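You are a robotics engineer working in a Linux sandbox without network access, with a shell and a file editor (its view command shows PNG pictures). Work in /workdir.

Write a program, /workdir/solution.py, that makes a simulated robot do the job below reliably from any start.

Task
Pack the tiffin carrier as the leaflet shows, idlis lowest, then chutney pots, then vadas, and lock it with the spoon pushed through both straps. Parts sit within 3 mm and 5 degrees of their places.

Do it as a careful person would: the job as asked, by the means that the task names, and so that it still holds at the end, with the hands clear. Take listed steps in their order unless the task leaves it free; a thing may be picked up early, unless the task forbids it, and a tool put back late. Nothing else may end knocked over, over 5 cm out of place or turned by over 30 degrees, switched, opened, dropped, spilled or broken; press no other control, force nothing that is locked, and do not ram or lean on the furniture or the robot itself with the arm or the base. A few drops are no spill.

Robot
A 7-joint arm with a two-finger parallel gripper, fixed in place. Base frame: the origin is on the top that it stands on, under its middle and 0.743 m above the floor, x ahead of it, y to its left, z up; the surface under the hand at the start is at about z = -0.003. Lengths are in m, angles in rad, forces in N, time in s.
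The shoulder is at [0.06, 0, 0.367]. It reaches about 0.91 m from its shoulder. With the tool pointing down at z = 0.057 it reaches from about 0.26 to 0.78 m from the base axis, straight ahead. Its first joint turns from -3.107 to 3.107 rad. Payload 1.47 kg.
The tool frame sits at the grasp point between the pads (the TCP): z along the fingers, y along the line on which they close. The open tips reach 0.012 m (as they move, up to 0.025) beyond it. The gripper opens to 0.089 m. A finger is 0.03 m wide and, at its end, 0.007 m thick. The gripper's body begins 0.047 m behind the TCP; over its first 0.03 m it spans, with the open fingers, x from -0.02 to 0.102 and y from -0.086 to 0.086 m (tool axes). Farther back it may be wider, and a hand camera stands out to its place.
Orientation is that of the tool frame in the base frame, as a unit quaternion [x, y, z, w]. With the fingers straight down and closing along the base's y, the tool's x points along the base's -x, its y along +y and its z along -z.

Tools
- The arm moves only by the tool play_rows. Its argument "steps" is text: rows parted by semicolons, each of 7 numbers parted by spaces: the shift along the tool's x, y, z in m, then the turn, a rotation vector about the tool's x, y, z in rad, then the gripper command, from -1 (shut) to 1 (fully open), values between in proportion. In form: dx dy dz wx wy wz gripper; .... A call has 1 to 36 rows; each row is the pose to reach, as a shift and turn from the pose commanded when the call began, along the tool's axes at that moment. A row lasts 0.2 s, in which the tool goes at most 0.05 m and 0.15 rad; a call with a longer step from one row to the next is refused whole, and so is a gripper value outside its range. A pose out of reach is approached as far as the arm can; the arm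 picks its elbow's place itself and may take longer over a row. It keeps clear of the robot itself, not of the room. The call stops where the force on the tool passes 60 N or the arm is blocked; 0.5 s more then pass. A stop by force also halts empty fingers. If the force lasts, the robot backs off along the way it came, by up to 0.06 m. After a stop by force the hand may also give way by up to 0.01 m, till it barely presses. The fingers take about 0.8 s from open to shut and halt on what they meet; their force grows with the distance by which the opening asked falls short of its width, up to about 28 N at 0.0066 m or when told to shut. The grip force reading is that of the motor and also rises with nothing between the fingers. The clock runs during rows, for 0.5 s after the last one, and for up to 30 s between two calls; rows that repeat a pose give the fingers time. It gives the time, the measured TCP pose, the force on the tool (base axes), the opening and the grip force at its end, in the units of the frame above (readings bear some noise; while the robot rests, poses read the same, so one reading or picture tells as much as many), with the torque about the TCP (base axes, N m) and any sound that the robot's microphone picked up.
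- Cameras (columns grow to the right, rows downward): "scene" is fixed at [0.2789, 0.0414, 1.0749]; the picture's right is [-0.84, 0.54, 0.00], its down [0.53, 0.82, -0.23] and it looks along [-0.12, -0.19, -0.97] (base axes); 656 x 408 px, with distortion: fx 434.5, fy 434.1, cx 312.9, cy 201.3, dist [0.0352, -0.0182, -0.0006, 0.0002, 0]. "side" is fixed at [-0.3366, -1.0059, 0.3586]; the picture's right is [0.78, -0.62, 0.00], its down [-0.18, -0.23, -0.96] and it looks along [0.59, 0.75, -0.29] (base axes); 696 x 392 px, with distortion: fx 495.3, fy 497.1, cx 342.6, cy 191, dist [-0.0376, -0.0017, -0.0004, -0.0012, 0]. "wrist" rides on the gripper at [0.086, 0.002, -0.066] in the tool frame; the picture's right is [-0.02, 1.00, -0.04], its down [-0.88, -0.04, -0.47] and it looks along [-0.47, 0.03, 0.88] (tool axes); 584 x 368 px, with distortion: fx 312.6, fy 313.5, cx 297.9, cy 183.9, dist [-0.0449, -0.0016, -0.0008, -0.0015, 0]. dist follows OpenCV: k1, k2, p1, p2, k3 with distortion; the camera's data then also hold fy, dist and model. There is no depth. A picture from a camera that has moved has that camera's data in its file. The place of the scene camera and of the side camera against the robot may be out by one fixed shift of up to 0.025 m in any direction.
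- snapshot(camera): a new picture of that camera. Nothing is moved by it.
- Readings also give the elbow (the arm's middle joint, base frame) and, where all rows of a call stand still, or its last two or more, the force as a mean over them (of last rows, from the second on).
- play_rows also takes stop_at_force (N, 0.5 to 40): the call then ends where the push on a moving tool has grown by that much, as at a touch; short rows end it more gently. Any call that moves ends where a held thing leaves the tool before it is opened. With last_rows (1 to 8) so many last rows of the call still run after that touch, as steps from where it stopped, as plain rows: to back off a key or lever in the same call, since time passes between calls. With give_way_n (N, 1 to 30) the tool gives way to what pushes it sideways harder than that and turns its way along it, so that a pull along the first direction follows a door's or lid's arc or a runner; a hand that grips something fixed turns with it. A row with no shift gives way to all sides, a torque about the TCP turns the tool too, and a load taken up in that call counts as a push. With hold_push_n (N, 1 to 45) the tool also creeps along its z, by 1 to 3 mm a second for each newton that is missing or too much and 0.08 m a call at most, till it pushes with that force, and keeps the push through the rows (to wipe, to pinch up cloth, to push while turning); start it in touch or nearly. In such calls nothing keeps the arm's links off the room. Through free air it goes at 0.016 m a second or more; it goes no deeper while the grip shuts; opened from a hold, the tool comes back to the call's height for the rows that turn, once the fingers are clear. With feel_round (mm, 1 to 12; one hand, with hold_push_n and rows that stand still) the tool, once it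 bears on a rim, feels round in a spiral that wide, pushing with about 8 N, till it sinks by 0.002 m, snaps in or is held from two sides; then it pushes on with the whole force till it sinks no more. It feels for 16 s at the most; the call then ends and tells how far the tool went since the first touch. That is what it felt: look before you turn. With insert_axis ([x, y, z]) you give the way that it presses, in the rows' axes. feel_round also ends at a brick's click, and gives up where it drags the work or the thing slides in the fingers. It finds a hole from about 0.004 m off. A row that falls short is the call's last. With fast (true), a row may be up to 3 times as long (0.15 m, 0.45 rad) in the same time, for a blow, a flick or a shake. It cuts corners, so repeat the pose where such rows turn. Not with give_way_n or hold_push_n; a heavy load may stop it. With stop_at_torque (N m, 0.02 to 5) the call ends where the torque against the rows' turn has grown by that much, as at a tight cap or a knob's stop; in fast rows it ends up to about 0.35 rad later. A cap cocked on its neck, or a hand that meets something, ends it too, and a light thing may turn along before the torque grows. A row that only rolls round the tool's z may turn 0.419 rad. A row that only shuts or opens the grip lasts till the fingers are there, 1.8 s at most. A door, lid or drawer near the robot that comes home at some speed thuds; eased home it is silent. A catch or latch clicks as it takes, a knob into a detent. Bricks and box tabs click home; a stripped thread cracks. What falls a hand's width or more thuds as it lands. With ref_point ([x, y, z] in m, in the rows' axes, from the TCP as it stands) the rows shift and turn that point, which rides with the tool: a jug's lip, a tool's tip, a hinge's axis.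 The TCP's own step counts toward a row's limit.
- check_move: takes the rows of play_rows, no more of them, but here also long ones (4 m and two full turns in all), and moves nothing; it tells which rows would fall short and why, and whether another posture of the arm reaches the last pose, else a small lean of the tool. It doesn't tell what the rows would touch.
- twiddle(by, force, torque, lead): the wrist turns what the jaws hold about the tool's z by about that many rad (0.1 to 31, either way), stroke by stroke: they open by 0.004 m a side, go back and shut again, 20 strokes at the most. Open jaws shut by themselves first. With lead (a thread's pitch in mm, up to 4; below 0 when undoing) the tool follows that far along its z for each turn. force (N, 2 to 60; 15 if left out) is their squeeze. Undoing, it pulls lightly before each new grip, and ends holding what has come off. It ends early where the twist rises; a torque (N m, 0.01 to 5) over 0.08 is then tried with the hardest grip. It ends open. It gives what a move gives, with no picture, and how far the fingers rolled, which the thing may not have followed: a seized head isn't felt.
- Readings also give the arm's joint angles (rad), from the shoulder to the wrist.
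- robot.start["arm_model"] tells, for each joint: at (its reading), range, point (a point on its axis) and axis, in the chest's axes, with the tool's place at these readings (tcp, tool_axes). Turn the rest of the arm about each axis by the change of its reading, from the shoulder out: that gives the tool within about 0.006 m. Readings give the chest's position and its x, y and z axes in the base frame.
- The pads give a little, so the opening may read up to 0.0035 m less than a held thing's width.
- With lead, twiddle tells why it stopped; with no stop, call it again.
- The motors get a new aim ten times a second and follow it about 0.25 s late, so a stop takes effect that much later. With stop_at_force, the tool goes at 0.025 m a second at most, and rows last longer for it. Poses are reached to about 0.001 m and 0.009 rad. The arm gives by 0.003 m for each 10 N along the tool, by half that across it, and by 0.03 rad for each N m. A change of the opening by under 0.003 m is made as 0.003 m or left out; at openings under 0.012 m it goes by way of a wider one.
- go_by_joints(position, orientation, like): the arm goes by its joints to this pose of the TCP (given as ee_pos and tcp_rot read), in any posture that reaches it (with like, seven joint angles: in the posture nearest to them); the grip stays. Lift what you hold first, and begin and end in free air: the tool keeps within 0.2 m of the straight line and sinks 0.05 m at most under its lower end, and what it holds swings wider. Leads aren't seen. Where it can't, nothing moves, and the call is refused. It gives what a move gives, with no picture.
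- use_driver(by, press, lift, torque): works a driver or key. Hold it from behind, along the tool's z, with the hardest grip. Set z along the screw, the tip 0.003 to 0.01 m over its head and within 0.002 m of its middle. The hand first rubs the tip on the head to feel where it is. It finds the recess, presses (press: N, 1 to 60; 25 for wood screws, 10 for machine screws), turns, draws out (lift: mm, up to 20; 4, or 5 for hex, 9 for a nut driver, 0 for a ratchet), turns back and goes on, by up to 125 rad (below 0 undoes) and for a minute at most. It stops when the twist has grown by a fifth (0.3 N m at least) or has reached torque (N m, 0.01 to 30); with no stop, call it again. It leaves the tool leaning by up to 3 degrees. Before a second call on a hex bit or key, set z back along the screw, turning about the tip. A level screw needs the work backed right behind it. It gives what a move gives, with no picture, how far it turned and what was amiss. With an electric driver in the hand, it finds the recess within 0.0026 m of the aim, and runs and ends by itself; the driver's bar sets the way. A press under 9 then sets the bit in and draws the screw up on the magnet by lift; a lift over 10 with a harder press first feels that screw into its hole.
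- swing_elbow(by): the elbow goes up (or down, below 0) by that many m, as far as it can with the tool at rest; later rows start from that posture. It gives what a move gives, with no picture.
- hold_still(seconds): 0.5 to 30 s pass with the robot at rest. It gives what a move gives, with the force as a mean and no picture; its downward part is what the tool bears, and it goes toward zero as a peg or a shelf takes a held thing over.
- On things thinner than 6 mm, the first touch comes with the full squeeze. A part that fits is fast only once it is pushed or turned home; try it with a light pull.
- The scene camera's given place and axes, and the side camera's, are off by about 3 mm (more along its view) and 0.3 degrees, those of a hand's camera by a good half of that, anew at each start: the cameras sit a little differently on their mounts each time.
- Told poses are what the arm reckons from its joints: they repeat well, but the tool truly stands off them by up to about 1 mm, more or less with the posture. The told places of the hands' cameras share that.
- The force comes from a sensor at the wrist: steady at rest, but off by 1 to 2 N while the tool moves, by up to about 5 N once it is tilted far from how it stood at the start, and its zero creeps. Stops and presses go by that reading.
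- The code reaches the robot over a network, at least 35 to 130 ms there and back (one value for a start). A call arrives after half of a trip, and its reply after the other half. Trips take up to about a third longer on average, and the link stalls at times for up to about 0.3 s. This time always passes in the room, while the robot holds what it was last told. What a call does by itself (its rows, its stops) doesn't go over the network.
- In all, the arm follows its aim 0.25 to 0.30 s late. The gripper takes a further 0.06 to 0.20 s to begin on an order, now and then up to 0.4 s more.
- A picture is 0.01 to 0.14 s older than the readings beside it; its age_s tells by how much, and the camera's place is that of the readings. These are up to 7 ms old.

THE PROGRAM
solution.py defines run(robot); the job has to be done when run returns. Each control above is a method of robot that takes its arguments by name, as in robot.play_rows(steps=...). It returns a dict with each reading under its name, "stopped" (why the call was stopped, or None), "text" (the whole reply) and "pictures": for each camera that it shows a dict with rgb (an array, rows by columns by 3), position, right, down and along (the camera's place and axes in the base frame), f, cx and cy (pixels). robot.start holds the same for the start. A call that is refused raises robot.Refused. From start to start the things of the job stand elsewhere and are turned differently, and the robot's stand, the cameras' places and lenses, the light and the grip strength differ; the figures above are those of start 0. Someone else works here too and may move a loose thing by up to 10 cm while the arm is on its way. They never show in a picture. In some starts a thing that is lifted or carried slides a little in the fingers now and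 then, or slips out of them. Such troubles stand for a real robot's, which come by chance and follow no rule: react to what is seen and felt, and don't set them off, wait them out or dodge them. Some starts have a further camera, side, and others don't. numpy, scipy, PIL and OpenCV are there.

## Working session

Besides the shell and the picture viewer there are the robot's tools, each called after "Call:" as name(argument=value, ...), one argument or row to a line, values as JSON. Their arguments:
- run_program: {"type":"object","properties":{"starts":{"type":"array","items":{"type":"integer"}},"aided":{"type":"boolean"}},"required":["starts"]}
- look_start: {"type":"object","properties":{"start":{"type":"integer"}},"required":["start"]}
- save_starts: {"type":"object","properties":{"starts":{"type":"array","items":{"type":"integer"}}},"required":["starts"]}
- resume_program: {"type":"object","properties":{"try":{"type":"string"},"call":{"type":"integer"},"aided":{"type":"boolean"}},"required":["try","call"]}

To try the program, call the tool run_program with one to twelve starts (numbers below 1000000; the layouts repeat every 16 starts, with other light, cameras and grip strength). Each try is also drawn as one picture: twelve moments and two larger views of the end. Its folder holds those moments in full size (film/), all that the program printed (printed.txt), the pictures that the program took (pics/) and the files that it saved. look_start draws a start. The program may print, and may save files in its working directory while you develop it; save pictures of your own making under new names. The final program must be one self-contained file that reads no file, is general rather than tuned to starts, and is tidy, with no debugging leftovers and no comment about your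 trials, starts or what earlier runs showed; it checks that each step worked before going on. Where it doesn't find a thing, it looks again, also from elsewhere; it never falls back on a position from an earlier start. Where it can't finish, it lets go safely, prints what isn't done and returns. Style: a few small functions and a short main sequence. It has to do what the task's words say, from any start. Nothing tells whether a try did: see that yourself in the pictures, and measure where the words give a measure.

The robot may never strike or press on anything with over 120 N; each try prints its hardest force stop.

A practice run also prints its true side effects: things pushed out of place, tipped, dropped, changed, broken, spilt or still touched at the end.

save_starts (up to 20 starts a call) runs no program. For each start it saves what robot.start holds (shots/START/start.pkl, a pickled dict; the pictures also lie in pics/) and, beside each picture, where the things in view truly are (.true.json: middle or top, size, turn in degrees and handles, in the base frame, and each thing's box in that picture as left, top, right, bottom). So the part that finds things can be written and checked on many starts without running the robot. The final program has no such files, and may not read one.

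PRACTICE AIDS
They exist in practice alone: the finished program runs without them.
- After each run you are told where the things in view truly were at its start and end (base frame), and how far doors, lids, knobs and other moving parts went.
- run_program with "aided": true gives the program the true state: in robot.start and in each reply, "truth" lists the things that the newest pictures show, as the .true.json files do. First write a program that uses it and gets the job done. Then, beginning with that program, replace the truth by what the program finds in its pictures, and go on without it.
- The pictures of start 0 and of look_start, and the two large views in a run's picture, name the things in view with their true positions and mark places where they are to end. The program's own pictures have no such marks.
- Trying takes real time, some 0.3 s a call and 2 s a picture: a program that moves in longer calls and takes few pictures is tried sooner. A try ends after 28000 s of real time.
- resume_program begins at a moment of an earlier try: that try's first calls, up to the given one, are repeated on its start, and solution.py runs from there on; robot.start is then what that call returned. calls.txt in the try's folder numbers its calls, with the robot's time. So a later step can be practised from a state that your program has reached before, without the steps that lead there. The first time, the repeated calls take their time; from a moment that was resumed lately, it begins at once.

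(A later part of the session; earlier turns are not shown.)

```bash
cd /workdir && cat src/vision.py src/dbg.py; cat mk lg rs
```

```text
def ramp(value, low, high):
    return np.clip((value - low) / (high - low), 0, 1)


def sample(image, pixels):
    pixels = pixels.astype(np.float32)
    return cv2.remap(image, pixels[..., 0], pixels[..., 1], cv2.INTER_LINEAR, borderMode=cv2.BORDER_REPLICATE)


class View:
    """A picture without its distortion, with maps of its edges by direction and of its colours."""

    def __init__(self, picture, arm, mount):
        self.lens = np.array([[picture["f"], 0, picture["cx"]],
                              [0, picture.get("fy", picture["f"]), picture["cy"]], [0, 0, 1]])
        height, width = picture["rgb"].shape[:2]
        dist = np.array(picture.get("dist", np.zeros(5)), float)
        maps = cv2.initUndistortRectifyMap(self.lens, dist, None, self.lens, (width, height), cv2.CV_32FC1)
        rgb = cv2.remap(np.asarray(picture["rgb"], np.uint8), *maps, cv2.INTER_CUBIC, borderMode=cv2.BORDER_REPLICATE)
        self.rgb = cv2.GaussianBlur(rgb.astype(np.float32), (0, 0), 0.7)
        self.tone = np.sqrt(self.rgb + 10)
        u, _, v = np.linalg.svd([picture["right"], picture["down"], picture["along"]])
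        self.told = np.array(picture["position"]), u @ v
        self.tcp, self.tool = arm.p, arm.axes
        self.remount(mount)
        self.clear = np.pad(np.ones((height - 6, width - 6), np.uint8), 3)
        self.mask_hand(arm)
        self.maps = (np.concatenate([self.edge_maps(), self.colour_maps()]) * 100).astype(np.int8)

    def remount(self, mount):
        """Corrects the told place and axes by a shift and a turn along the tool's axes."""
        self.p = self.told[0] + self.tool @ mount[:3]
        self.matrix = self.lens @ Rotation.from_rotvec(self.tool @ mount[3:]).apply(self.told[1])

    def project(self, points):
        q = (points - self.p) @ self.matrix.T
        return q[..., :2] / np.maximum(q[..., 2:], MM)

    def mask_hand(self, arm):
        for low, high in list(zip(*hand_boxes(arm.gap, arm.gap)))[:7]:
            corners = np.array(list(itertools.product(*zip(np.maximum(low, [-1, arm.gap / 2, -1]) - MM, high + MM))))
            for mirror in ([1, 1, 1], [1, -1, 1]):
                hull = cv2.convexHull(self.project(arm.p + corners * mirror @ self.tool.T).astype(np.int32))
                cv2.fillConvexPoly(self.clear, hull, 0)

    def edge_maps(self):
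        gx, gy = (cv2.Scharr(self.tone, cv2.CV_32F, i, 1 - i, scale=1 / 32) for i in (1, 0))
        a, b = (gx * gx - gy * gy).sum(2), (2 * gx * gy).sum(2)
        size = np.sqrt(np.hypot(a, b))
        ridge = size / np.hypot(cv2.dilate(size, np.ones((3, 3))), 2.5 * np.median(size) + 0.01)
        normal = np.arctan2(b, a) / 2
        fits = [np.sin(normal - np.float32(k * np.pi / BINS)) ** 2 for k in range(BINS)]
        return [ridge ** 2 * ((fit * fit) ** 2 - 0.27) / 0.73 for fit in fits]

    def colour_maps(self):
        r, g, b = cv2.split(self.rgb + 10)
        top, warm = np.maximum(np.maximum(r, g), b), (r - g) / (r + g)
        vivid = 1 - np.minimum(np.minimum(r, g), b) / top
        light = top / np.median(top)
        pale = ramp(vivid, 0.5, 0.35) * ramp(warm, -0.09, -0.04) * ramp(light, 0.5, 1.2)
        return [ramp(warm, 0.22, 0.36),
                ramp(warm, 0.08, 0.15) * ramp(warm, 0.48, 0.33) * ramp((g - b) / r, 0.03, 0.15),
                pale,
                ramp(light, 0.85, 0.6) * ramp(vivid, 0.4, 0.25),
                ramp(light, 0.55, 0.75),
                ramp(warm, -0.03, -0.07),
                ramp(r / cv2.dilate(r, np.ones((15, 15))), 0.85, 0.6) * ramp(warm, -0.15, 0),
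                ramp(cv2.erode(r, np.ones((25, 25))) / r, 0.9, 0.7) * pale]

    def cells(self, x, y):
        """Flat indices of pixels; those outside fall on the masked border."""
        height, width = self.clear.shape
        return np.clip(y + 0.5, 0, height - 1).astype(np.int32) * width + np.clip(x + 0.5, 0, width - 1).astype(np.int32)

    def shows(self, p, margin=0.0):
        x, y, z = self.matrix @ (p - self.p)
        height, width = self.clear.shape
        pad = 1.5 * margin * self.lens[0, 0]
        return z > 0.02 and -pad < x < width * z + pad and -pad < y < height * z + pad

    def misfit(self, points, way, reach):
        """For outline points: how many pixels off the nearest edge lies, pixels per metre of shift, and a weight."""
        normal, pixels = way[:, ::-1] * [-1, 1], self.project(points)
        steps = np.arange(-reach - 1, reach + 1.01, 0.25)
        across = pixels[:, None] + steps[:, None] * normal[:, None]
        profile = sum(sample(self.tone, across + k * way[:, None]) for k in (-1.5, 0, 1.5)) / 3
        slope = cv2.GaussianBlur(np.linalg.norm(profile[:, 4:] - profile[:, :-4], axis=2), (5, 1), 1.2)
        before, mid, after, steps = slope[:, 1:-3], slope[:, 2:-2], slope[:, 3:-1], steps[4:-4]
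        peaks = mid * (mid >= before) * (mid > after)
        best = np.argmax(np.sqrt(peaks) * np.exp(-0.7 * (steps / reach) ** 2), 1)
        strength = peaks[np.arange(len(best)), best]
        rates = np.stack([((self.project(points + d) - pixels) * normal).sum(1) for d in np.eye(3) * 1e-5], 1) / 1e-5
        return steps[best], rates, ramp(strength, 0.08, 0.4) * self.clear.take(self.cells(*pixels.T))


def robust_step(jacobian, errors, weights, offset, spread):
    """The change that best explains pixel errors, for unknowns that are offset from a guess of known spread."""
    step = np.zeros(len(spread))
    for width in (2.0, 1.0, 0.7, 0.5):
        weighted = jacobian.T * weights / (1 + ((errors - jacobian @ step) / width) ** 2)
        step = np.linalg.solve(weighted @ jacobian + np.diag(spread ** -2.0), weighted @ errors - offset / spread ** 2)
    return step


def square(half, step):
    ticks = np.arange(-round(half / step), round(half / step) + 1) * step
    return np.array([(x, y, 0) for x in ticks for y in ticks])


class Eyes:
    """Finds things by laying their shapes over the hand camera's pictures."""

    def __init__(self, arm):
        self.arm, self.scale, self.mount, self.things = arm, MM, np.zeros(6), []

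    def all(self, *kinds):
        return [thing for thing in self.things if thing.kind in kinds]

    def look(self):
        self.arm.rest()
        return View(self.arm.robot.snapshot(camera="wrist")["pictures"]["wrist"], self.arm, self.mount)

    def look_round(self, p):
        """Three pictures from high above a point."""
        views = []
        for side, back, lean in ((80, 0.06, 0), (180, 0.0, 20), (280, 0.06, 0)):
            yaw = self.arm.bearing(p) + side
            with contextlib.suppress(Trouble):
                self.arm.travel(self.arm.gate(Pose(p - back * unit(yaw), yaw, lean)))
                views.append(self.look())
        return views

    def place(self, thing, points):
        return thing.p + np.asarray(points) * (MM if thing.kind in ("leaflet", "fingers") else self.scale) @ thing.axes.T

    def local(self, thing, points):
        return (points - thing.p) @ thing.axes / self.scale

    def hidden(self, points, thing, view):
        """Which of a thing's points lie behind other round things."""
        hidden = np.zeros(len(points), bool)
        for other in self.things:
            if other is not thing and other.kind in ROUND and span(other.p - thing.p) < 0.25:
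                radius, height = ROUND[other.kind]
                q, eye = self.local(other, points), self.local(other, view.p)
                within = (span(q) < radius) & (q[:, 2] > 3)
                for z in (6, height / 2, height):
                    crossing = q + (eye - q) * (z - q[:, 2:]) / (eye[2] - q[:, 2:])
                    hidden |= (q[:, 2] < z) & ((span(crossing) < radius) != within)
        return hidden

    def outline(self, thing, view):
        """The points of a thing's edges that face the camera, and their directions in the picture."""
        if thing.parts:
            return map(np.vstack, zip(*[self.outline(part, view) for part in thing.parts if part.kind not in FOOD]))
        edges = SHAPES[thing.kind].edges
        points, along, up = self.place(thing, edges[:, :3]), edges[:, 3:6] @ thing.axes.T, thing.axes[:, 2]
        out = np.cross(along, up)
        facing, above = ((view.p - points) * out).sum(1), (view.p - points) @ up
        a, b = edges[:, 6:8].T * self.scale
        graze = np.arctan2(-b * facing, a * above)
        points = points + (a * np.cos(graze))[:, None] * out + (b * np.sin(graze))[:, None] * up
        shown = (edges[:, 8] == BOTH) | (edges[:, 8] * facing > 0.08 * above)
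        if thing in self.things:
            shown &= ~self.hidden(points, thing, view)
        points, along = points[shown], along[shown]
        way = view.project(points + along * MM / 10) - view.project(points)
        return points, way / (span(way)[:, None] + 1e-12)

    def match(self, thing, views, shifts=np.zeros((1, 3))):
        """How well the pictures show the thing at each shift, from 0 to about 1."""
        edges, patches, _ = SHAPES[thing.kind]
        found, seen = np.zeros((2, len(shifts)))
        for view in views:
            points, way = self.outline(thing, view)
            layers = np.r_[np.round(heading(way) / 180 * BINS) % BINS, patches[:, 3]].astype(np.int32)
            points = np.vstack([points, self.place(thing, patches[:, :3])])
            x, y, z = map(np.add.outer, np.float32(view.matrix @ shifts.T), np.float32(view.matrix @ (points - view.p).T))
            z = np.maximum(z, 1e-6)
            cells = view.cells(x / z, y / z)
            clear = view.clear.take(cells) | (thing.kind == "fingers")
            found += (view.maps.take(cells + layers * view.clear.size) * clear).sum(1) / 100
            seen += clear.sum(1)
        return found / (seen + 0.15 * (len(edges) + len(patches)))

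    def fit(self, things, views, spread, reaches=(3, 2, 1.5), calibrate=False):
        """Fits things to the edges, and with calibrate the camera's mount and the scale, too.

        The spread tells how far they may shift (mm, level and up) and turn (degrees, tilt and yaw)."""
        own = np.repeat(np.r_[np.multiply(spread[:2], MM), np.radians(spread[2:])], [2, 1, 2, 1])
        spread = np.r_[np.repeat([0.3 * MM, 0.02 * MM, 0.004, 0.05], [2, 1, 3, 1]) * calibrate, np.tile(own, len(things))] + 1e-8
        offset = np.zeros(len(spread))
        for reach in reaches:
            rows = [np.zeros((0, len(spread) + 2))]
            for (k, thing), view in itertools.product(enumerate(things), views):
                points, way = self.outline(thing, view)
                if view.clear.take(view.cells(*view.project(points).T)).any():
                    errors, rates, weights = view.misfit(points, way, reach)
                    rows.append(np.c_[-rates @ view.tool, np.cross(rates, points - view.p) @ view.tool,
                                      ((points - thing.p) * rates).sum(1),
                                      np.kron(np.eye(len(things))[k], np.c_[rates, np.cross(points - thing.p, rates)]),
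                                      errors, weights])
            rows = np.vstack(rows)
            step = robust_step(rows[:, :-2], rows[:, -2], rows[:, -1], offset, spread)
            offset += step
            for thing, own in zip(things, step[7:].reshape(-1, 6)):
                thing.put(thing.p + own[:3], Rotation.from_rotvec(own[3:]).as_matrix() @ thing.axes)
            if calibrate:
                self.mount, self.scale = self.mount + step[:6], self.scale * (1 + step[6])
                for view in views:
                    view.remount(self.mount)
        for thing in things:
            thing.score = self.match(thing, views)[0]

    def fit_crease(self, thing, view):
        """Centres a pale thing on pale ground by the crease in which its shading ends."""
        (points, way), shifts, tone = self.outline(thing, view), square(0.007, 0.3 * MM), view.tone.sum(2)
        pixels, normal = view.project(points + shifts[:, None]), way[:, ::-1] * [-1, 1]
        bends = np.diff([sample(tone, pixels + k * normal) for k in (-2.25, -0.75, 0.75, 2.25)], 2, axis=0)
        sharpness = np.hypot(np.maximum(bends.mean(0), 0), 0.7 * (bends[1] - bends[0]))
        thing.p = thing.p + shifts[np.sqrt(sharpness).sum(1).argmax()]
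        log('crease', thing, true_of(thing))  #DBG

    def search(self, kind, views, centre, radius, step=0.003, yaws=(0.0,), keep=1, apart=0.03):
        """The likeliest places, well apart, for a thing of this kind within a radius of the centre."""
        shifts, found = square(min(radius, 15 * step), step), []
        for tile in centre + square(radius, 31 * step):
            showing = [view for view in views if view.shows(tile, 25 * step)]
            for yaw in yaws if showing and span(tile - centre) < radius + 15 * step else ():
                scores = self.match(Thing(kind, tile, yaw), showing, shifts)
                for _ in range(min(keep, 3)):
                    best = scores.argmax()
                    found.append(Thing(kind, tile + shifts[best], yaw, scores[best]))
                    scores = scores * (span(shifts - shifts[best]) > apart)
        return best_apart(found, keep, apart)

    def covers(self, thing, p):
        """Whether a known thing takes up this place."""
        q = self.local(thing, p)
        if thing.kind in ROUND:
            return span(q) < ROUND[thing.kind][0] + 8 and -8 < q[2] < (4 if thing.kind == "tin" else 12)
        return q[0] > 0 and abs(q[1]) < 300 if thing.kind == "leaflet" else thing.kind == "spoon" and span(q) < 25

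    def find(self, kind, views, centre, radius, count=1):
        """Up to so many things of a kind that are not yet known: first by a telling part, then by the whole shape."""
        part, coarse, fine, least = TELLS[kind]
        found = []
        for guess in self.search(part, views, centre, radius, yaws=coarse, keep=count + 10):
            if not any(self.covers(other, guess.p) for other in self.things):
                found += self.search(kind, views, guess.p, 0.004, 0.002, fine)
                self.fit(found[-1:], views, (5, 3, 0, 5))
        return best_apart([thing for thing in found if thing.score > least], count, 0.03)

    def find_mount(self, views):
        """Measures where the camera sits by the outline of the open fingers."""
        shifts = np.array(list(itertools.product(np.arange(-7, 7.1, 0.5) * MM, repeat=3)))
        scores, fingers = 0, Thing("fingers", UP)
        for view in views:
            fingers.p, fingers.axes = view.tcp, view.tool
            scores = scores + self.match(fingers, [view], shifts @ view.tool.T)
        self.mount[:3] -= shifts[np.argsort(scores)[-8:]].mean(0)
        for view in views:
            view.remount(self.mount)

    def find_tray(self, views, centre):
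        """The four rims of the tray round a point."""
        trays, steps = [], np.arange(0.04, 0.26, 0.001)[:, None]
        for yaws in np.arange(90)[:, None] + [0.0, 90, 180, 270]:
            scores = [self.match(Thing("rim", centre, yaw), views, steps * unit(yaw)) for yaw in yaws]
            trays.append([Thing("rim", centre + steps[s.argmax()] * unit(yaw), yaw, s.max()) for s, yaw in zip(scores, yaws)])
        return max(trays, key=lambda rims: sum(rim.score for rim in rims))


def best_apart(things, keep, apart):
    kept = []
    for thing in sorted(things, key=lambda t: -t.score):
        if len(kept) < keep and all(span(thing.p - other.p) > apart for other in kept):
            kept.append(thing)
    return kept


import pickle, time, traceback
LIMIT = 99
import warnings; warnings.simplefilter("error", RuntimeWarning)
_log = open('log.txt', 'w', buffering=1)
np.set_printoptions(precision=4, suppress=True, linewidth=200)
def log(*a): print(*a, file=_log)
class Spy:
    def __init__(s, r): s.r = r; s.start = r.start; s.Refused = r.Refused; s.n = 0; s.k = 0; s.last = r.start; s.truth = r.start.get('truth'); pickle.dump(dict(r.start), open('start.pkl', 'wb'))
    def __getattr__(s, name):
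        def f(**kw):
            s.k += 1
            try: o = getattr(s.r, name)(**kw)
            except s.Refused as e:
                s.k -= 1; log('   #%d REFUSED' % s.k, name, e); raise
            if o.get('truth'): s.truth = o['truth']
            if name == 'snapshot':
                c = dict(o['pictures'][kw['camera']]); l = s.last
                c.update(ee=l['ee_pos'], rot=l['tcp_rot'], truth=o.get('truth'), q=l['joint angles'], gap=l['finger_gap'], cam=kw['camera'], call=s.k)
                pickle.dump(c, open('s%03d.pkl' % s.n, 'wb')); log('   #%d snap s%03d' % (s.k, s.n)); s.n += 1
            elif 'ee_pos' in o:
                s.last = o; A = Rotation.from_quat(o['tcp_rot']).as_matrix()
                log('   #%d' % s.k, name[:4], kw['steps'].count(';') + 1 if 'steps' in kw else '', *['%s=%s' % (k[:7], v) for k, v in kw.items() if k not in ('steps', 'seconds', 'like', 'position', 'orientation')], 't%.0f' % o['time_s'], np.round(np.array(o['ee_pos']) * 1000, 1),
                    'y%.1f l%.1f r%.1f' % (wrap(heading(A[:, 1]) - 90), np.degrees(np.arctan2(A[2, 0], -A[2, 2])), np.degrees(A[2, 1])), 'F', o.get('mean force', o['force']), 'M', o['moment'], 'g%.1f/%.1f' % (o['finger_gap'] * 1000, o['finger_force']),
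                    *(['q', np.round(o['joint angles'], 1)] if name != 'hold_still' else []), o['stopped'] or '', *[k for k in o if k.startswith(('out of', 'sound', 'hear'))], *[l for l in o['text'].split('\n') if 'thud' in l or 'click' in l])
            else: log('   #%d' % s.k, name, o['text'][:300])
            return o
        return f
_run = run
def run(robot):
    global SPY
    SPY = Spy(robot); t = time.process_time()
    try: _run(SPY)
    except Exception: log(traceback.format_exc()); print(traceback.format_exc()[-200:])
    log('cpu', time.process_time() - t)
Thing.__repr__ = lambda s: '%s%s y%.1f t%.1f s%.2f' % (s.kind, np.round(s.p * 1000, 1), s.yaw, s.tilt, s.score)
def true_of(t):
    c = [(np.array([*q['centre'][:2], q['foot_top_z'][0]]), q) for q in SPY.truth or [] if q['name'].split()[-1] == t.kind]
    if not c: return 'no truth'
    p, q = min(c, key=lambda c: np.linalg.norm(c[0] - t.p))
    return 'ERR %s tilt%s' % (np.round((t.p - p) * 1000, 1), q['tilt']) + (' dyaw%.1f' % wrap(t.yaw - q['yaw'], 180) if t.kind in ('frame', 'handle') else '')
def report(b):
    SPY.truth = SPY.start.get('truth')
    for t in b.things: log('stock', t, true_of(t))
    log('scale', b.scale * 1000, [q['size'][2] / .175 for q in SPY.truth or [] if 'frame' in q['name']], 'table', b.table, 'mount', b.mount * 1000, [[round(r.score, 2) for r in t] for t in b.trays])
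    pickle.dump(dict(things=[vars(t) for t in b.things], trays=[[vars(r) for r in t] for t in b.trays], scale=b.scale, mount=b.mount, table=b.table), open('bench.pkl', 'wb'))
def result(b, t, place, off):
    T = SPY.truth or []; f = [q for q in T if 'frame' in q['name']]; s = ''
    if f and t.kind != 'spoon':
        f = f[0]; yaw = b.frame.yaw + wrap(f['yaw'] - b.frame.yaw, 180); goal = np.array([*f['centre'][:2], f['foot_top_z'][0]]) + turn(yaw) @ place * f['size'][2] / 175
        c = [(np.array([*q['centre'][:2], q['foot_top_z'][0]]) - goal, q['tilt']) for q in T if q['name'].split()[-1] == t.kind]
        if c: d, tilt = min(c, key=lambda c: np.linalg.norm(c[0])); s = 'TRUE %s %.1f tilt%s' % (np.round(d * 1000, 1), np.linalg.norm(d) * 1000, tilt)
    log('AGAIN' if t in b.packed else 'RESULT', t.kind, 'seen', np.round(off * 1000, 1), '%.1f' % (np.linalg.norm(off) * 1000), s)
def save_state(k):
    b = k.bench; log('STATE', SPY.k)
    pickle.dump(dict(things=[vars(t) for t in b.things], trays=[[vars(r) for r in t] for t in b.trays], scale=b.scale, mount=b.mount, table=b.table, packed=[b.things.index(t) for t in b.packed], hold=k.hold, held=k.held and b.things.index(k.held), places={b.things.index(t): p for t, p in k.places.items()}, model=SPY.start.get('arm_model')), open('state%d.pkl' % SPY.k, 'wb'))
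def load_state(robot, path):
    d = pickle.load(open('/workdir/runs/' + path, 'rb')); robot.start.setdefault('arm_model', d['model']); k = Packer(robot); b = k.bench
    def th(q): t = Thing('x', UP); vars(t).update(q); return t
    b.things = [th(q) for q in d['things']]; b.trays = [[th(q) for q in t] for t in d['trays']]; b.scale, b.mount, b.table = d['scale'], d['mount'], d['table']
    for i in d['packed']: b.load(b.things[i]) if hasattr(b, 'load') else b.packed.append(b.things[i])
    k.hold = d['hold']; k.held = d['held'] and b.things[d['held']]; k.arm.opening = 0 if k.held else OPEN; k.places = {b.things[i]: p for i, p in d['places'].items()}; k.last_thing = None
    return k
#!/bin/bash
cd /workdir/src; cat motion.py shapes.py vision.py bench.py "$@" > ../solution.py; python3 -m py_compile ../solution.py
#!/bin/bash
# lg run from to: the log between call numbers, compact (Q=1 keeps joints, M=1 moments, H=1 holds)
f=$(ls -d /workdir/runs/$1*|head -1)/log.txt
awk -v a=$2 -v b=$3 '{if(match($0,/^   #[0-9]+/)) k=substr($0,5)+0; if(k>=a&&k<=b)print}' $f | grep -v -E "check_move every|squeeze|${H:+XXX} hold t" | sed -E "s/; the commanded pose is now the measured one//; s/${M:+XXX} M \[[^]]*\]//; s/${Q:+XXX} q \[[^]]*\]//; s/ t[0-9]+ / /; s/ r-?0\.[0-4]//; s/ tilt0//; s/ t0\.0//; s/stopped in row ([0-9]+).*as much as was asked.*/TOUCH\1/; s/stop_at=/@/; s/ +/ /g; s/\[ /[/g; s/ \]/]/g" | cut -c1-${W:-170}
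#!/usr/bin/env python3
import sys,glob,re
for d in sorted(glob.glob(f'/workdir/runs/{sys.argv[1]}*'),key=lambda s:int(s.split('start')[1])):
    out=[]
    for l in open(d+'/log.txt'):
        g=re.match(r'RESULT (\w+) seen \[.*?\] (\S+)(?: TRUE \[.*?\] (\S+))?',l)
        if g: out.append(g[1][0]+g[2]+('/'+g[3] if g[3] else ''))
        if l.startswith('TROUBLE'): out.append('!')
        if l.startswith('SLID'): out.append('~')
        if l.startswith('NUDGE'): out.append('>')
    print(d.split('start')[1]+':',' '.join(out))
```

```bash
cd /workdir; ls runs | tail -12; ls runs/027_start12; cat nd fe fd
```

```text
026_start15
026_start37
026_start6
026_start8
027_start10
027_start11
027_start12
027_start14
027_start15
027_start37
027_start6
027_start8
bench.pkl
calls.txt
film
film.png
log.txt
pics
printed.txt
s000.pkl
s001.pkl
s002.pkl
s003.pkl
s004.pkl
s005.pkl
s006.pkl
s007.pkl
s008.pkl
s009.pkl
s010.pkl
s011.pkl
s012.pkl
s013.pkl
s014.pkl
s015.pkl
s016.pkl
s017.pkl
s018.pkl
s019.pkl
s020.pkl
s021.pkl
s022.pkl
s023.pkl
s024.pkl
s025.pkl
s026.pkl
s027.pkl
s028.pkl
s029.pkl
s030.pkl
s031.pkl
s032.pkl
s033.pkl
s034.pkl
s035.pkl
s036.pkl
s037.pkl
s038.pkl
s039.pkl
s040.pkl
s041.pkl
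s042.pkl
s043.pkl
s044.pkl
s045.pkl
s046.pkl
s047.pkl
s048.pkl
s049.pkl
s050.pkl
s051.pkl
s052.pkl
s053.pkl
s054.pkl
s055.pkl
s056.pkl
s057.pkl
s058.pkl
s059.pkl
s060.pkl
s061.pkl
s062.pkl
s063.pkl
s064.pkl
s065.pkl
s066.pkl
s067.pkl
s068.pkl
s069.pkl
s070.pkl
s071.pkl
s072.pkl
s073.pkl
s074.pkl
s075.pkl
s076.pkl
s077.pkl
s078.pkl
s079.pkl
s080.pkl
s081.pkl
s082.pkl
s083.pkl
s084.pkl
s085.pkl
s086.pkl
s087.pkl
s088.pkl
s089.pkl
s090.pkl
s091.pkl
s092.pkl
s093.pkl
s094.pkl
s095.pkl
s096.pkl
s097.pkl
s098.pkl
s099.pkl
s100.pkl
s101.pkl
s102.pkl
s103.pkl
s104.pkl
s105.pkl
s106.pkl
s107.pkl
s108.pkl
s109.pkl
s110.pkl
s111.pkl
s112.pkl
s113.pkl
s114.pkl
s115.pkl
s116.pkl
s117.pkl
s118.pkl
s119.pkl
s120.pkl
s121.pkl
solution.py
start.pkl
state136.pkl
state215.pkl
state292.pkl
state37.pkl
state441.pkl
state486.pkl
state525.pkl
state564.pkl
state603.pkl
state648.pkl
state709.pkl
state75.pkl
state752.pkl
state783.pkl
state875.pkl
state914.pkl
state949.pkl
#!/usr/bin/env python3
# nd RUNGLOB n: nudges; wanted and true moves in hand axes
import sys,glob,re,pickle,numpy as np
for d in sorted(glob.glob(f'/workdir/runs/{sys.argv[1]}'),key=lambda s:int(s.split('start')[1])):
    T=open(d+'/log.txt').read().split('\nNUDGE '); n=0
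    for prev,seg in list(zip(T,T[1:])):
        head=seg.split(' snap ')[0]; x=re.search(r'pose (c\S+) \S+ \[(.*?)\]',head); g=list(map(float,x[2].split())); kind=seg.split()[0]
        y=re.search(r'stop_at=2 t\d+ \[(.*?)\] y(\S+) .*',head); F=re.findall(r'(hold).* F \[.*, (\S+)\] M',head)[:-1] or [(0,0)]
        if not y or ' snap ' not in seg or (len(sys.argv)>3 and (kind!=sys.argv[3] or 'stopped' in y[0])): continue
        n+=1
        if n>int(sys.argv[2]): break
        a=np.radians(float(y[2])); A=np.array([[np.cos(a),np.sin(a),0],[-np.sin(a),np.cos(a),0]]); P=np.array(y[1].split(),float)/1000; by=A@np.array(re.search(r'\[(.*?)\]',seg)[1].split(),float)
        S=[pickle.load(open(d+'/s%s.pkl'%k,'rb'))['truth'] for k in (re.findall(r'snap s(\d+)',prev)[-1],re.search(r'snap s(\d+)',seg)[1])]; mv=''
        if S[0]:
            near=lambda k:[min([q for q in t if k in q['name']],key=lambda q:np.linalg.norm(q['centre']-P)) for t in S]; u,v=near(kind); t0,t1=near('tin')
            mv='got %+.0f %+.0f tin%+.0f'%(*(A@np.subtract(v['centre'],u['centre'])*1000),t1['yaw']-t0['yaw'])
        print(d.split('start')[1],re.search(r'#\d+',seg)[0],kind[0],x[1],'a%.0f l%.0f'%(g[0]*1000,g[3]),'STOP' if 'stopped' in y[0] else 'F%.1f'%(float(F[-1][1])-float(F[0][1])),'want %+.1f %+.1f'%tuple(by),mv)
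#!/usr/bin/env python3
# fe RUNGLOB kind: displacement on release in hand axes (ahead, left)
import sys,glob,re,numpy as np
R=[]
for d in sorted(glob.glob(f'/workdir/runs/{sys.argv[1]}'),key=lambda s:int(s.split('start')[1])):
    n=0
    for seg in [s for s in open(d+'/log.txt').read().split('\nPLAN ')[1:] if s.startswith(sys.argv[2])]:
        x=re.search(r' c(\S+) \[(.*?)\] \[(.*?)\]',seg); g=list(map(float,x[2].split())); h=list(map(float,x[3].split()))
        y=re.search(r' y(\S+) l.* F (\[.*?\]) M.* g(\S+)/.*\n.*\nLOW (\S+) ERR \[(.*?)\] tilt(\d+)\n.* F (\[.*?\]) M.* g(\S+)/(\S+).*\n(?:.*\n){1,4}FELL ERR \[(.*?)\]',seg)
        if not y: continue
        n+=1; e=np.array(y[5].split(),float)-np.array(y[10].split(),float); a=np.radians(float(y[1])); A=np.array([[np.cos(a),np.sin(a),0],[-np.sin(a),np.cos(a),0]])
        if h[3]: R.append((n,'%s n%d c%.0f a%.0f l%.0f y%.0f d%.0f t%s -> %+.1f %+.1f'%(d.split('start')[1],n,float(x[1]),g[0]*1000,g[3],h[2],h[3]*1000,y[6],*(A@e))))
R=[r for _,r in sorted(R,key=lambda r:r[0])]
for i in range(0,len(R),3): print(' | '.join(R[i:i+3]))
#!/usr/bin/env python3
# fd RUN kind [n]: food placements and nudges
import sys,glob,re
for d in sorted(glob.glob(f'/workdir/runs/{sys.argv[1]}'),key=lambda s:int(s.split('start')[1])):
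    for seg in [s for s in open(d+'/log.txt').read().split('\nPLAN ')[1:] if s.startswith(sys.argv[2])][:int((sys.argv+[9])[3])]:
        L=seg.split('\n'); x=re.search(r' c(\S+) \[(.*?)\] \[(.*?)\]',L[0]); g=list(map(float,x[2].split())); h=list(map(float,x[3].split())); o=['c%s a%.0f l%.0f y%.0f d%.0f'%(x[1],g[0]*1000,g[3],h[2],h[3]*1000)]
        for l in L:
            if l[:4] in('SLID','LOW ','FELL','NUDG','TROU'): o.append(l[:60].replace('ERR ','').replace(' tilt0','').replace(sys.argv[2],''))
            if l.startswith('RESULT'): o.append(re.sub(r'RESULT \w+ seen \[.*?\] ','R',l).replace('TRUE ','').replace(' tilt0',''))
        print(re.sub(' +',' ',' '.join([d.split('start')[1],re.search(r'#\d+',seg)[0],' '.join(o[:9])])).replace('[ ','[').replace(' ]',']'))
```

```bash
cd /workdir && ./rs 027; for s in 12; do cat runs/027_start$s/printed.txt | head -20; done; ./lg 027_start12 975 1075 | grep -v feel | tail -60
```

```text
6: t0.9/1.0 i1.5/1.5 i1.1/1.4 i4.9/4.6 > i4.9/4.6 > i5.1/5.3 > i4.8/5.2 > i1.0/1.2 i0.1/0.4 t9.8/3.2 p3.0/11.1 > p0.4/12.9 p0.7/5.6 ! ! ! ! ! !
8: t1.1/1.0 i0.3/1.6 i1.5/0.9 i2.9/2.4 > i1.5/1.4 i3.3/1.7 > i1.6/1.1 > i1.4/2.8 > i1.0/1.5 > i8.2/7.1 > i8.3/7.1 > i6.2/7.0 > i6.4/7.5 > t3.9/1.0 p2.7/1.4 > p1.3/2.7 p0.8/1.1 ~ p0.3/1.4 ! ! ! ! ! !
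10: 
11: ~ t1.3/1.0 i0.7/0.9 i3.1/2.9 > i0.3/0.9 i4.7/4.5 > i8.4/9.1 > i0.6/1.1 i4.0/5.3 > i4.1/5.3 > i4.0/5.3 > i3.9/5.3 > i4.1/5.3 > i4.0/5.3 > i4.1/5.3 > i3.9/4.4 > ~ t1.6/1.4 p0.5/1.8 p0.5/2.7 p0.3/2.3 ~ t0.4/2.3 v2.6/1.8 > v4.0/2.7 > v2.1/2.0 > v2.6/2.0 > v1.7/4.9 v1.2/6.8 > v3.7/5.5 > v4.0/6.0 > v2.6/9.4 > v2.5/9.3 > v1.2/9.5 v3.7/9.4 > v3.8/12.2 > v3.3/12.0 > v1.9/13.0 > v1.8/13.0 > v1.9/13.0 > v1.9/13.0 > v1.9/13.0 > l0.4/1.4 ! ! ! ! ! !
12: t0.6/0.1 i1.2/0.3 i3.1/4.1 > i0.7/1.3 i4.9/4.9 > i1.6/1.3 i3.8/3.7 > i2.4/1.9 > i0.6/1.3 > i0.8/1.3 t1.4/1.0 p0.8/0.7 p0.5/1.7 p0.7/1.4 ~ t0.4/0.4 v1.1/1.1 v0.2/0.9 ! v2.8/1.2 > v2.4/2.1 > v1.1/2.4 ~ l1.9/2.7 h0.7/0.3 !
14: ! ~ t0.9/1.0 i0.6/0.9 i2.1/1.2 > i2.0/1.3 > i10.4/9.4 > i8.6/7.7 > !
15: t0.5/1.2 i1.7/2.1 i4.5/3.5 > i4.6/2.5 > i4.5/3.5 > i4.6/2.5 > i4.7/3.5 > i4.6/3.5 > i4.8/3.5 > i4.6/3.5 > i0.7/0.7 > i1.2/0.7 > i0.8/0.8 > i1.0/1.0 > i0.9/0.4 > i1.0/0.8 > i1.0/1.2 > i1.0/0.8 > i2.5/3.0 > i2.5/3.0 > i2.4/2.1 > i3.3/3.0 > i3.3/2.6 > i3.5/2.4 > i3.1/3.4 > i2.8/2.6 > t1.5/1.0 ~ p2.8/3.4 > p8.8/5.0 > p5.5/5.6 > p5.1/4.7 > p4.8/5.2 > p0.7/9.0 p1.6/4.6 > p2.2/3.9 > p1.2/5.3 > p1.1/5.3 ! ~ p2.5/2.1 > p0.8/3.8 ! ! ~ ! ~ ! ~ ! !
37: t1.2/1.4 i0.7/0.9 i1.1/1.9 i0.6/1.1 i0.4/0.8 t1.1/1.4 p1.6/2.4 ~ p2.2/3.2 > ! p0.3/1.0 p0.5/1.2 ~ ! ! ! ! ! !
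Starting over with the vada: the vada is not where it was
Starting over with the spoon: the spoon is not where it was put
Stopped, as the spoon is not to be found. Not packed: spoon
 #1032 go_b [251.5 308.3 329.7] y-122.1 l20.2 F [0.6, 1.1, 0.0] g88.8/0.1 
 #1034 hold [251.7 308.3 329.8] y-122.2 l19.9 F [0.48, 1.02, -0.17] g88.8/0.0 
 #1035 snap s113
 #1036 go_b [195.9 330.1 330.4] y-21.7 l-0.0 F [0.8, 0.6, -0.4] g88.8/0.1 
 #1038 hold [196. 330.1 330.4] y-21.9 l-0.1 F [0.8, 0.85, -0.32] g88.8/0.0 
 #1039 snap s114
find_again []
 #1040 go_b [342.4 212.5 330.2] y126.6 l-0.1 F [0.7, 1.1, -0.2] g88.8/0.2 
 #1042 hold [342.4 212.5 330.2] y126.7 l-0.1 F [0.6, 1.0, -0.25] g88.8/0.0 
 #1043 snap s115
 #1044 go_b [306. 260.6 330.] y-133.3 l20.2 F [0.6, 1.0, 0.0] g88.8/0.1 
 #1046 hold [306.2 260.5 330.1] y-133.5 l20.2 F [0.57, 0.95, -0.08] g88.8/0.2 
 #1047 snap s116
 #1048 go_b [255.9 293.8 330.3] y-33.2 l0.0 F [0.8, 0.8, -0.3] g88.8/0.1 
 #1050 hold [256. 293.6 330.1] y-33.2 l0.0 F [0.81, 0.77, -0.23] g88.8/0.0 
 #1051 snap s117
find_again []
 #1052 go_b [388. 248.5 330.1] y125.5 l0.0 F [0.7, 0.8, -0.1] g88.8/0.1 
 #1054 hold [387.8 248.5 330.1] y125.6 l0.0 F [0.71, 0.87, -0.17] g88.8/0.0 
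 #1055 snap s118
 #1056 go_b [352.7 297.7 330.3] y-134.5 l20.1 F [0.6, 1.0, -0.1] g88.8/0.0 
 #1058 hold [352.8 297.7 330.3] y-134.7 l20.1 F [0.56, 0.98, -0.08] g88.8/0.2 
 #1059 snap s119
 #1060 go_b [303.7 331.8 330.] y-34.4 l0.1 F [0.8, 0.8, -0.2] g88.8/0.1 
 #1062 hold [303.6 331.7 330.1] y-34.6 l-0.0 F [0.86, 0.8, -0.19] g88.8/0.1 
 #1063 snap s120
find_again []
GAVEUP Traceback (most recent call last):
 File "solution.py", line 1187, in pack
 self.correct(thing)
 ~~~~~~~~~~~~^^^^^^^
 File "solution.py", line 1161, in correct
 off, worst = max(zip(self.inspect(layer), layer), key=lambda pair: span(pair[0]))
 ~~~~~~~~~~~~^^^^^^^
 File "solution.py", line 1140, in inspect
 raise Lost(f"the {thing.kind} is not where it was put")
<run_path>.Lost: the spoon is not where it was put

During handling of the above exception, another exception occurred:

Traceback (most recent call last):
 File "solution.py", line 1209, in run
 packer.pack(*todo[0])
 ~~~~~~~~~~~^^^^^^^^^^
 File "solution.py", line 1195, in pack
 bench.find_again(thing, [thing.p, here, bench.frame.p])
 ~~~~~~~~~~~~~~~~^^^^^^^^^^^^^^^^^^^^^^^^^^^^^^^^^^^^^^^
 File "solution.py", line 840, in find_again
 raise Lost(f"the {thing.kind} is not to be found")
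<run_path>.Lost: the spoon is not to be found

 #1064 play 1 [303.6 331.8 330.] y-34.6 l-0.0 F [0.88, 0.86, -0.2] g88.8/0.0 
 #1065 hold [303.6 331.8 330.] y-34.6 l-0.0 F [0.87, 0.85, -0.23] g88.8/0.0 
 #1066 hold [303.6 331.8 330.] y-34.6 l-0.0 F [0.88, 0.86, -0.23] g88.8/0.0 
 #1067 snap s121
FELL no truth
 #1068 play 3 [303.3 331.6 360.5] y-34.6 l-0.0 F [0.7, 1.1, -0.4] g88.8/0.1 
 #1069 play 2 [303.1 331.5 389.9] y-34.6 l-0.0 F [0.8, 1.1, -0.4] g88.8/0.1 
 #1070 play 1 [303.1 331.5 390.1] y-34.6 l-0.0 F [0.93, 0.93, -0.26] g88.8/0.0 
cpu 63.542827495
```

View /workdir/runs/027_start12/film.png

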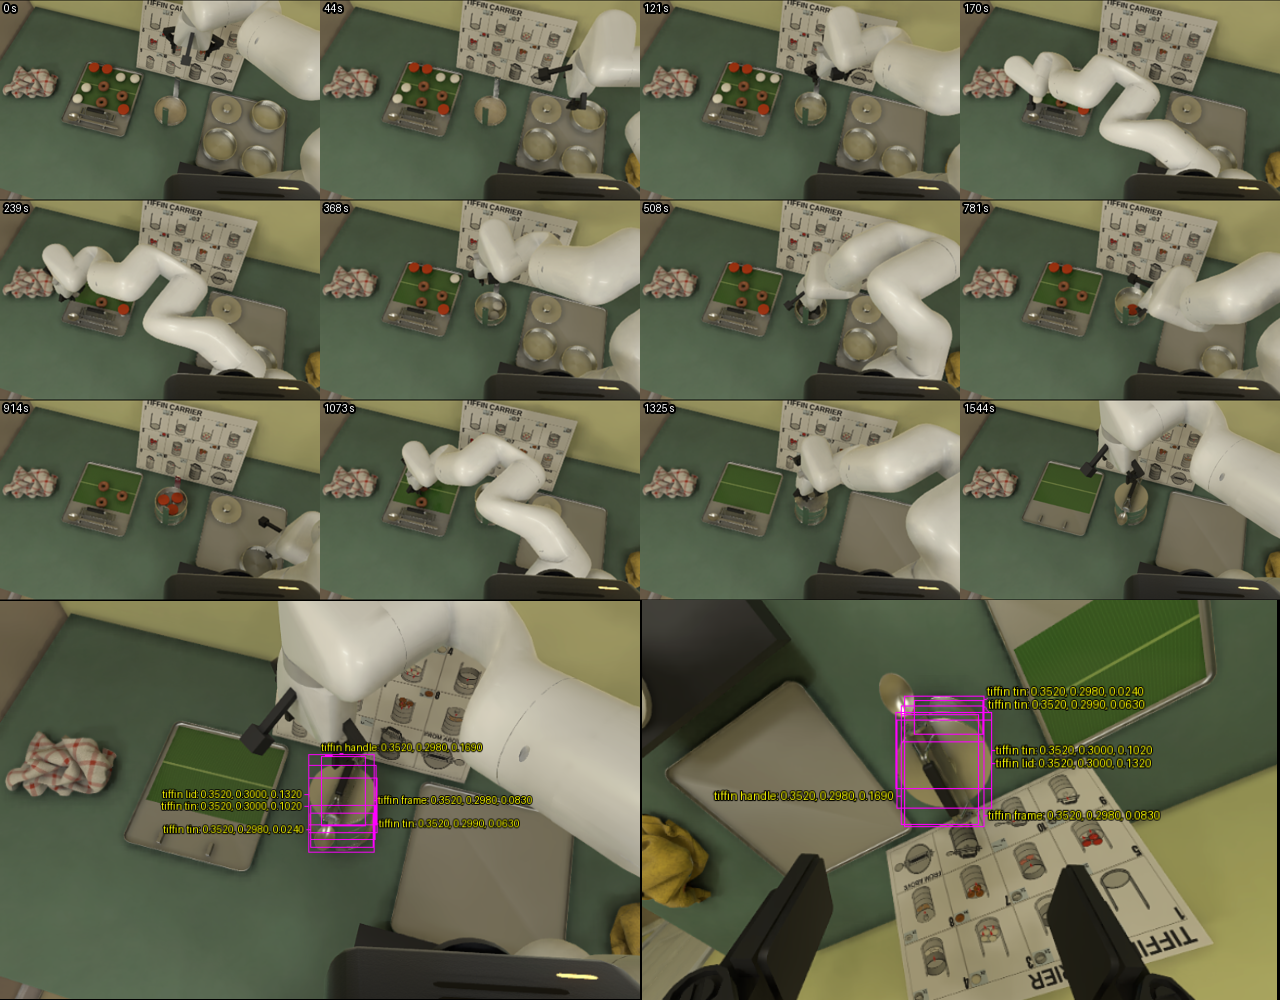

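```bash
cd /workdir && ./lg 027_start12 949 1030 | grep -v -E "feel|play 1 " | tail -50; cat t11.py | head -40
```

```text
track spoon[254.8 307.8 216.5] y175.7 t0.7 s0.45 by [-0.8 0.1 0.2] no truth was0.41 +0
track frame[351.4 298.3 -2.1] y174.4 s0.18 by [-1.4 0.8 -0.] ERR [-0.6 0.3 -0.1] dyaw0.4 was0.14 +16
 #975 play 8 @2 [108.4 321.6 247.4] y-6.9 l0.3 F [0.7, 0.9, -0.8] g31.9/24.1 
 #976 play 10 @2 [108.7 322.3 200.4] y-7.0 l0.4 F [0.7, 0.8, -0.5] g31.9/24.4 
 #977 hold [108.7 322.4 200.7] y-7.0 l0.4 F [0.64, 0.8, -0.47] g31.9/23.5 
 #979 hold [108.8 322.4 199.5] y-7.0 l0.4 F [0.55, 0.82, -0.5] g31.9/24.4 
 #981 hold [108.6 322.3 198.2] y-7.0 l0.4 F [0.47, 0.77, -0.42] g31.9/23.6 
 #983 hold [108.8 322.4 197.1] y-7.0 l0.4 F [0.44, 0.87, -0.47] g31.9/24.3 
 #985 hold [108.7 322.2 196.7] y-7.0 l0.4 F [0.54, 0.78, -0.45] g31.9/23.8 
 #987 hold [108.7 322.2 195.5] y-7.0 l0.4 F [0.6, 0.81, -0.43] g31.9/23.7 
 #989 hold [108.6 322.2 194.4] y-7.0 l0.4 F [0.64, 0.83, -0.43] g31.9/23.9 
 #991 hold [108.5 322.2 193.1] y-7.0 l0.4 F [0.6, 0.82, -0.52] g31.9/23.8 
 #993 hold [108.7 322.1 191.7] y-7.0 l0.4 F [0.6, 0.94, -0.42] g31.9/23.8 
 #995 hold [108.7 322.1 191.7] y-7.0 l0.4 F [0.6, 0.92, -0.43] g31.9/23.8 
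 #997 hold [108.6 322.1 190.9] y-7.0 l0.4 F [0.64, 0.89, -0.46] g31.9/24.1 
 #999 hold [108.6 322. 189.9] y-6.9 l0.2 F [0.64, 0.99, -0.01] g31.9/23.6 
DROOP -0.2
 #1000 play 2 [108.7 321.9 197.2] y-7.0 l0.4 F [0.5, 0.7, -0.8] g31.9/23.5 
 #1001 play 3 [94.9 322.4 198.8] y-7.0 l0.4 F [0.8, 1.0, -0.5] g31.9/24.0 
 #1002 play 5 @3 [94.8 322.7 174.6] y-6.9 l0.4 F [0.7, 1.0, -0.2] g31.9/23.6 
 #1003 play 36 @1.4 [166.5 316.4 175.1] y-7.0 l0.4 F [0.5, 0.8, -0.8] g31.9/23.7 
 #1004 play 36 @1.4 [237.8 308.4 174.4] y-7.0 l0.4 F [0.5, 0.8, -0.6] g31.9/24.3 
 #1005 play 3 @1.4 [241.8 309.7 175.4] y-7.0 l0.4 F [0.5, 0.7, -0.8] g31.9/23.7 
PUSH 0 0 0.0
 #1006 hold [241.6 309.7 175.4] y-7.0 l0.4 F [0.42, 0.78, -0.66] g31.9/24.2 
 #1007 snap s109
track frame[351.9 298.1 -2.1] y174.4 s0.16 by [0.5 -0.2 0.] ERR [-0.1 0.1 -0.1] dyaw0.4 was0.15 +16
 #1008 play 5 @1.4 [249.8 307.7 174.7] y-7.0 l0.4 F [0.6, 0.8, -0.7] g31.9/24.2 
 #1010 hold [250.2 306.6 174.5] y-7.0 l0.4 F [0.43, 0.78, -0.16] g43.7/0.0 
 #1011 play 4 [249.8 306.8 205.3] y-7.0 l0.3 F [0.6, 0.9, -0.4] g43.7/0.0 
 #1012 play 2 [249.9 306.5 249.5] y-6.9 l0.2 F [0.7, 1.0, -0.2] g43.7/0.1 
 pose c0.0 45.0 [0.055 0. 0.245 18. 0.089]
 #1014 play 4 [249.7 306.8 330.4] y-7.0 l0.2 F [0.5, 0.8, -0.5] g88.8/0.1 
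 #1015 go_b [306.6 261.1 329.7] y-140.7 l17.9 F [0.3, 1.0, -0.1] g88.8/0.0 
 #1017 play 4 [306.7 261. 254.3] y-140.6 l17.8 F [0.4, 1.5, 0.0] g88.8/0.1 
 #1018 hold [306.4 260.6 254.7] y-140.6 l17.8 F [0.51, 0.87, -0.2] g88.8/0.0 
 #1019 snap s110
track frame[352.8 297.6 -2.2] y174.2 s0.31 by [0.9 -0.6 -0.1] ERR [0.8 -0.4 -0.2] dyaw0.2 was0.26 +16
LOST frame[352.3 297.3 -2.2] y174.4 s0.14 by [-0.5 -0.2 -0.] ERR [0.3 -0.7 -0.2] dyaw0.4 was0.12 +0
LOST tin[352.8 300.2 79.8] y-15.6 s0.14 by [0.4 1.5 0.] ERR [0.8 0.2 -0.2] was0.15 +0
LOST spoon[252. 306.3 141.5] y174.2 s0.23 by [0.1 -1.6 0.] no truth was0.17 +0
TROUBLE the spoon is not where it was put
 #1021 hold [306.4 260.6 254.7] y-140.6 l17.8 F [0.5, 0.89, -0.22] g88.8/0.0 
 #1022 hold [306.4 260.6 254.7] y-140.6 l17.8 F [0.52, 0.92, -0.2] g88.8/0.2 
 #1023 snap s111
FELL no truth
 #1024 play 3 [306. 260.3 284.5] y-140.6 l18.0 F [0.7, 0.6, -0.4] g88.8/0.0 
 #1025 play 2 [306.5 260.7 315.2] y-140.6 l18.0 F [0.5, 1.1, -0.3] g88.8/0.0 
 #1028 go_b [296. 267.8 330.1] y137.8 l0.0 F [0.8, 0.9, -0.1] g88.8/0.0 
 #1030 hold [296. 267.7 330.3] y137.9 l0.0 F [0.75, 0.88, -0.28] g88.8/0.1 
from vt import *
def state(run,call):
    f=max((int(re.search(r'state(\d+)',f)[1]),f) for f in glob.glob(f'/workdir/runs/{run}/state*.pkl') if int(re.search(r"state(\d+)",f)[1])<=max(call,60))[1]
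    d=L(f); b=bench(run)
    def th(q): t=m.Thing('x',m.UP); vars(t).update(q); return t
    b.things=[th(q) for q in d['things']]; b.packed=[b.things[i] for i in d['packed']]; b.mount,b.scale,b.table=d['mount'],d['scale'],d['table']; return b
def moment(run,k):
    c=L(f'/workdir/runs/{run}/s{k:03d}.pkl'); b=state(run,c['call']); v=view(c,b.mount); shown=[]
    for kk,t,_ in tracks(run):
        if kk==k:
            near=[o for o in b.all(t.kind) if np.linalg.norm(o.p-t.p)<.015]
            if near: near[0].p,near[0].axes=t.p,t.axes; t=near[0]
            else: b.things.append(t)
            shown.append(t)
    return b,v,shown
if __name__=='__main__':
    ims=[]; crop=os.environ.get('CROP')
    for a in sys.argv[1:]:
        run,ks=a.split(':')
        for k in map(int,ks.split(',')):
            b,v,shown=moment(run,k); shown=shown or b.things
            ims.append(draw(v,shown[-1:] if crop=='l' else shown[:1],b,size=400,pad=25) if crop else draw(v,shown,b,float(os.environ.get('Z',1)),False))
    cv2.imwrite('/tmp/a.png',tile(ims,int(os.environ.get('N',3))))
```

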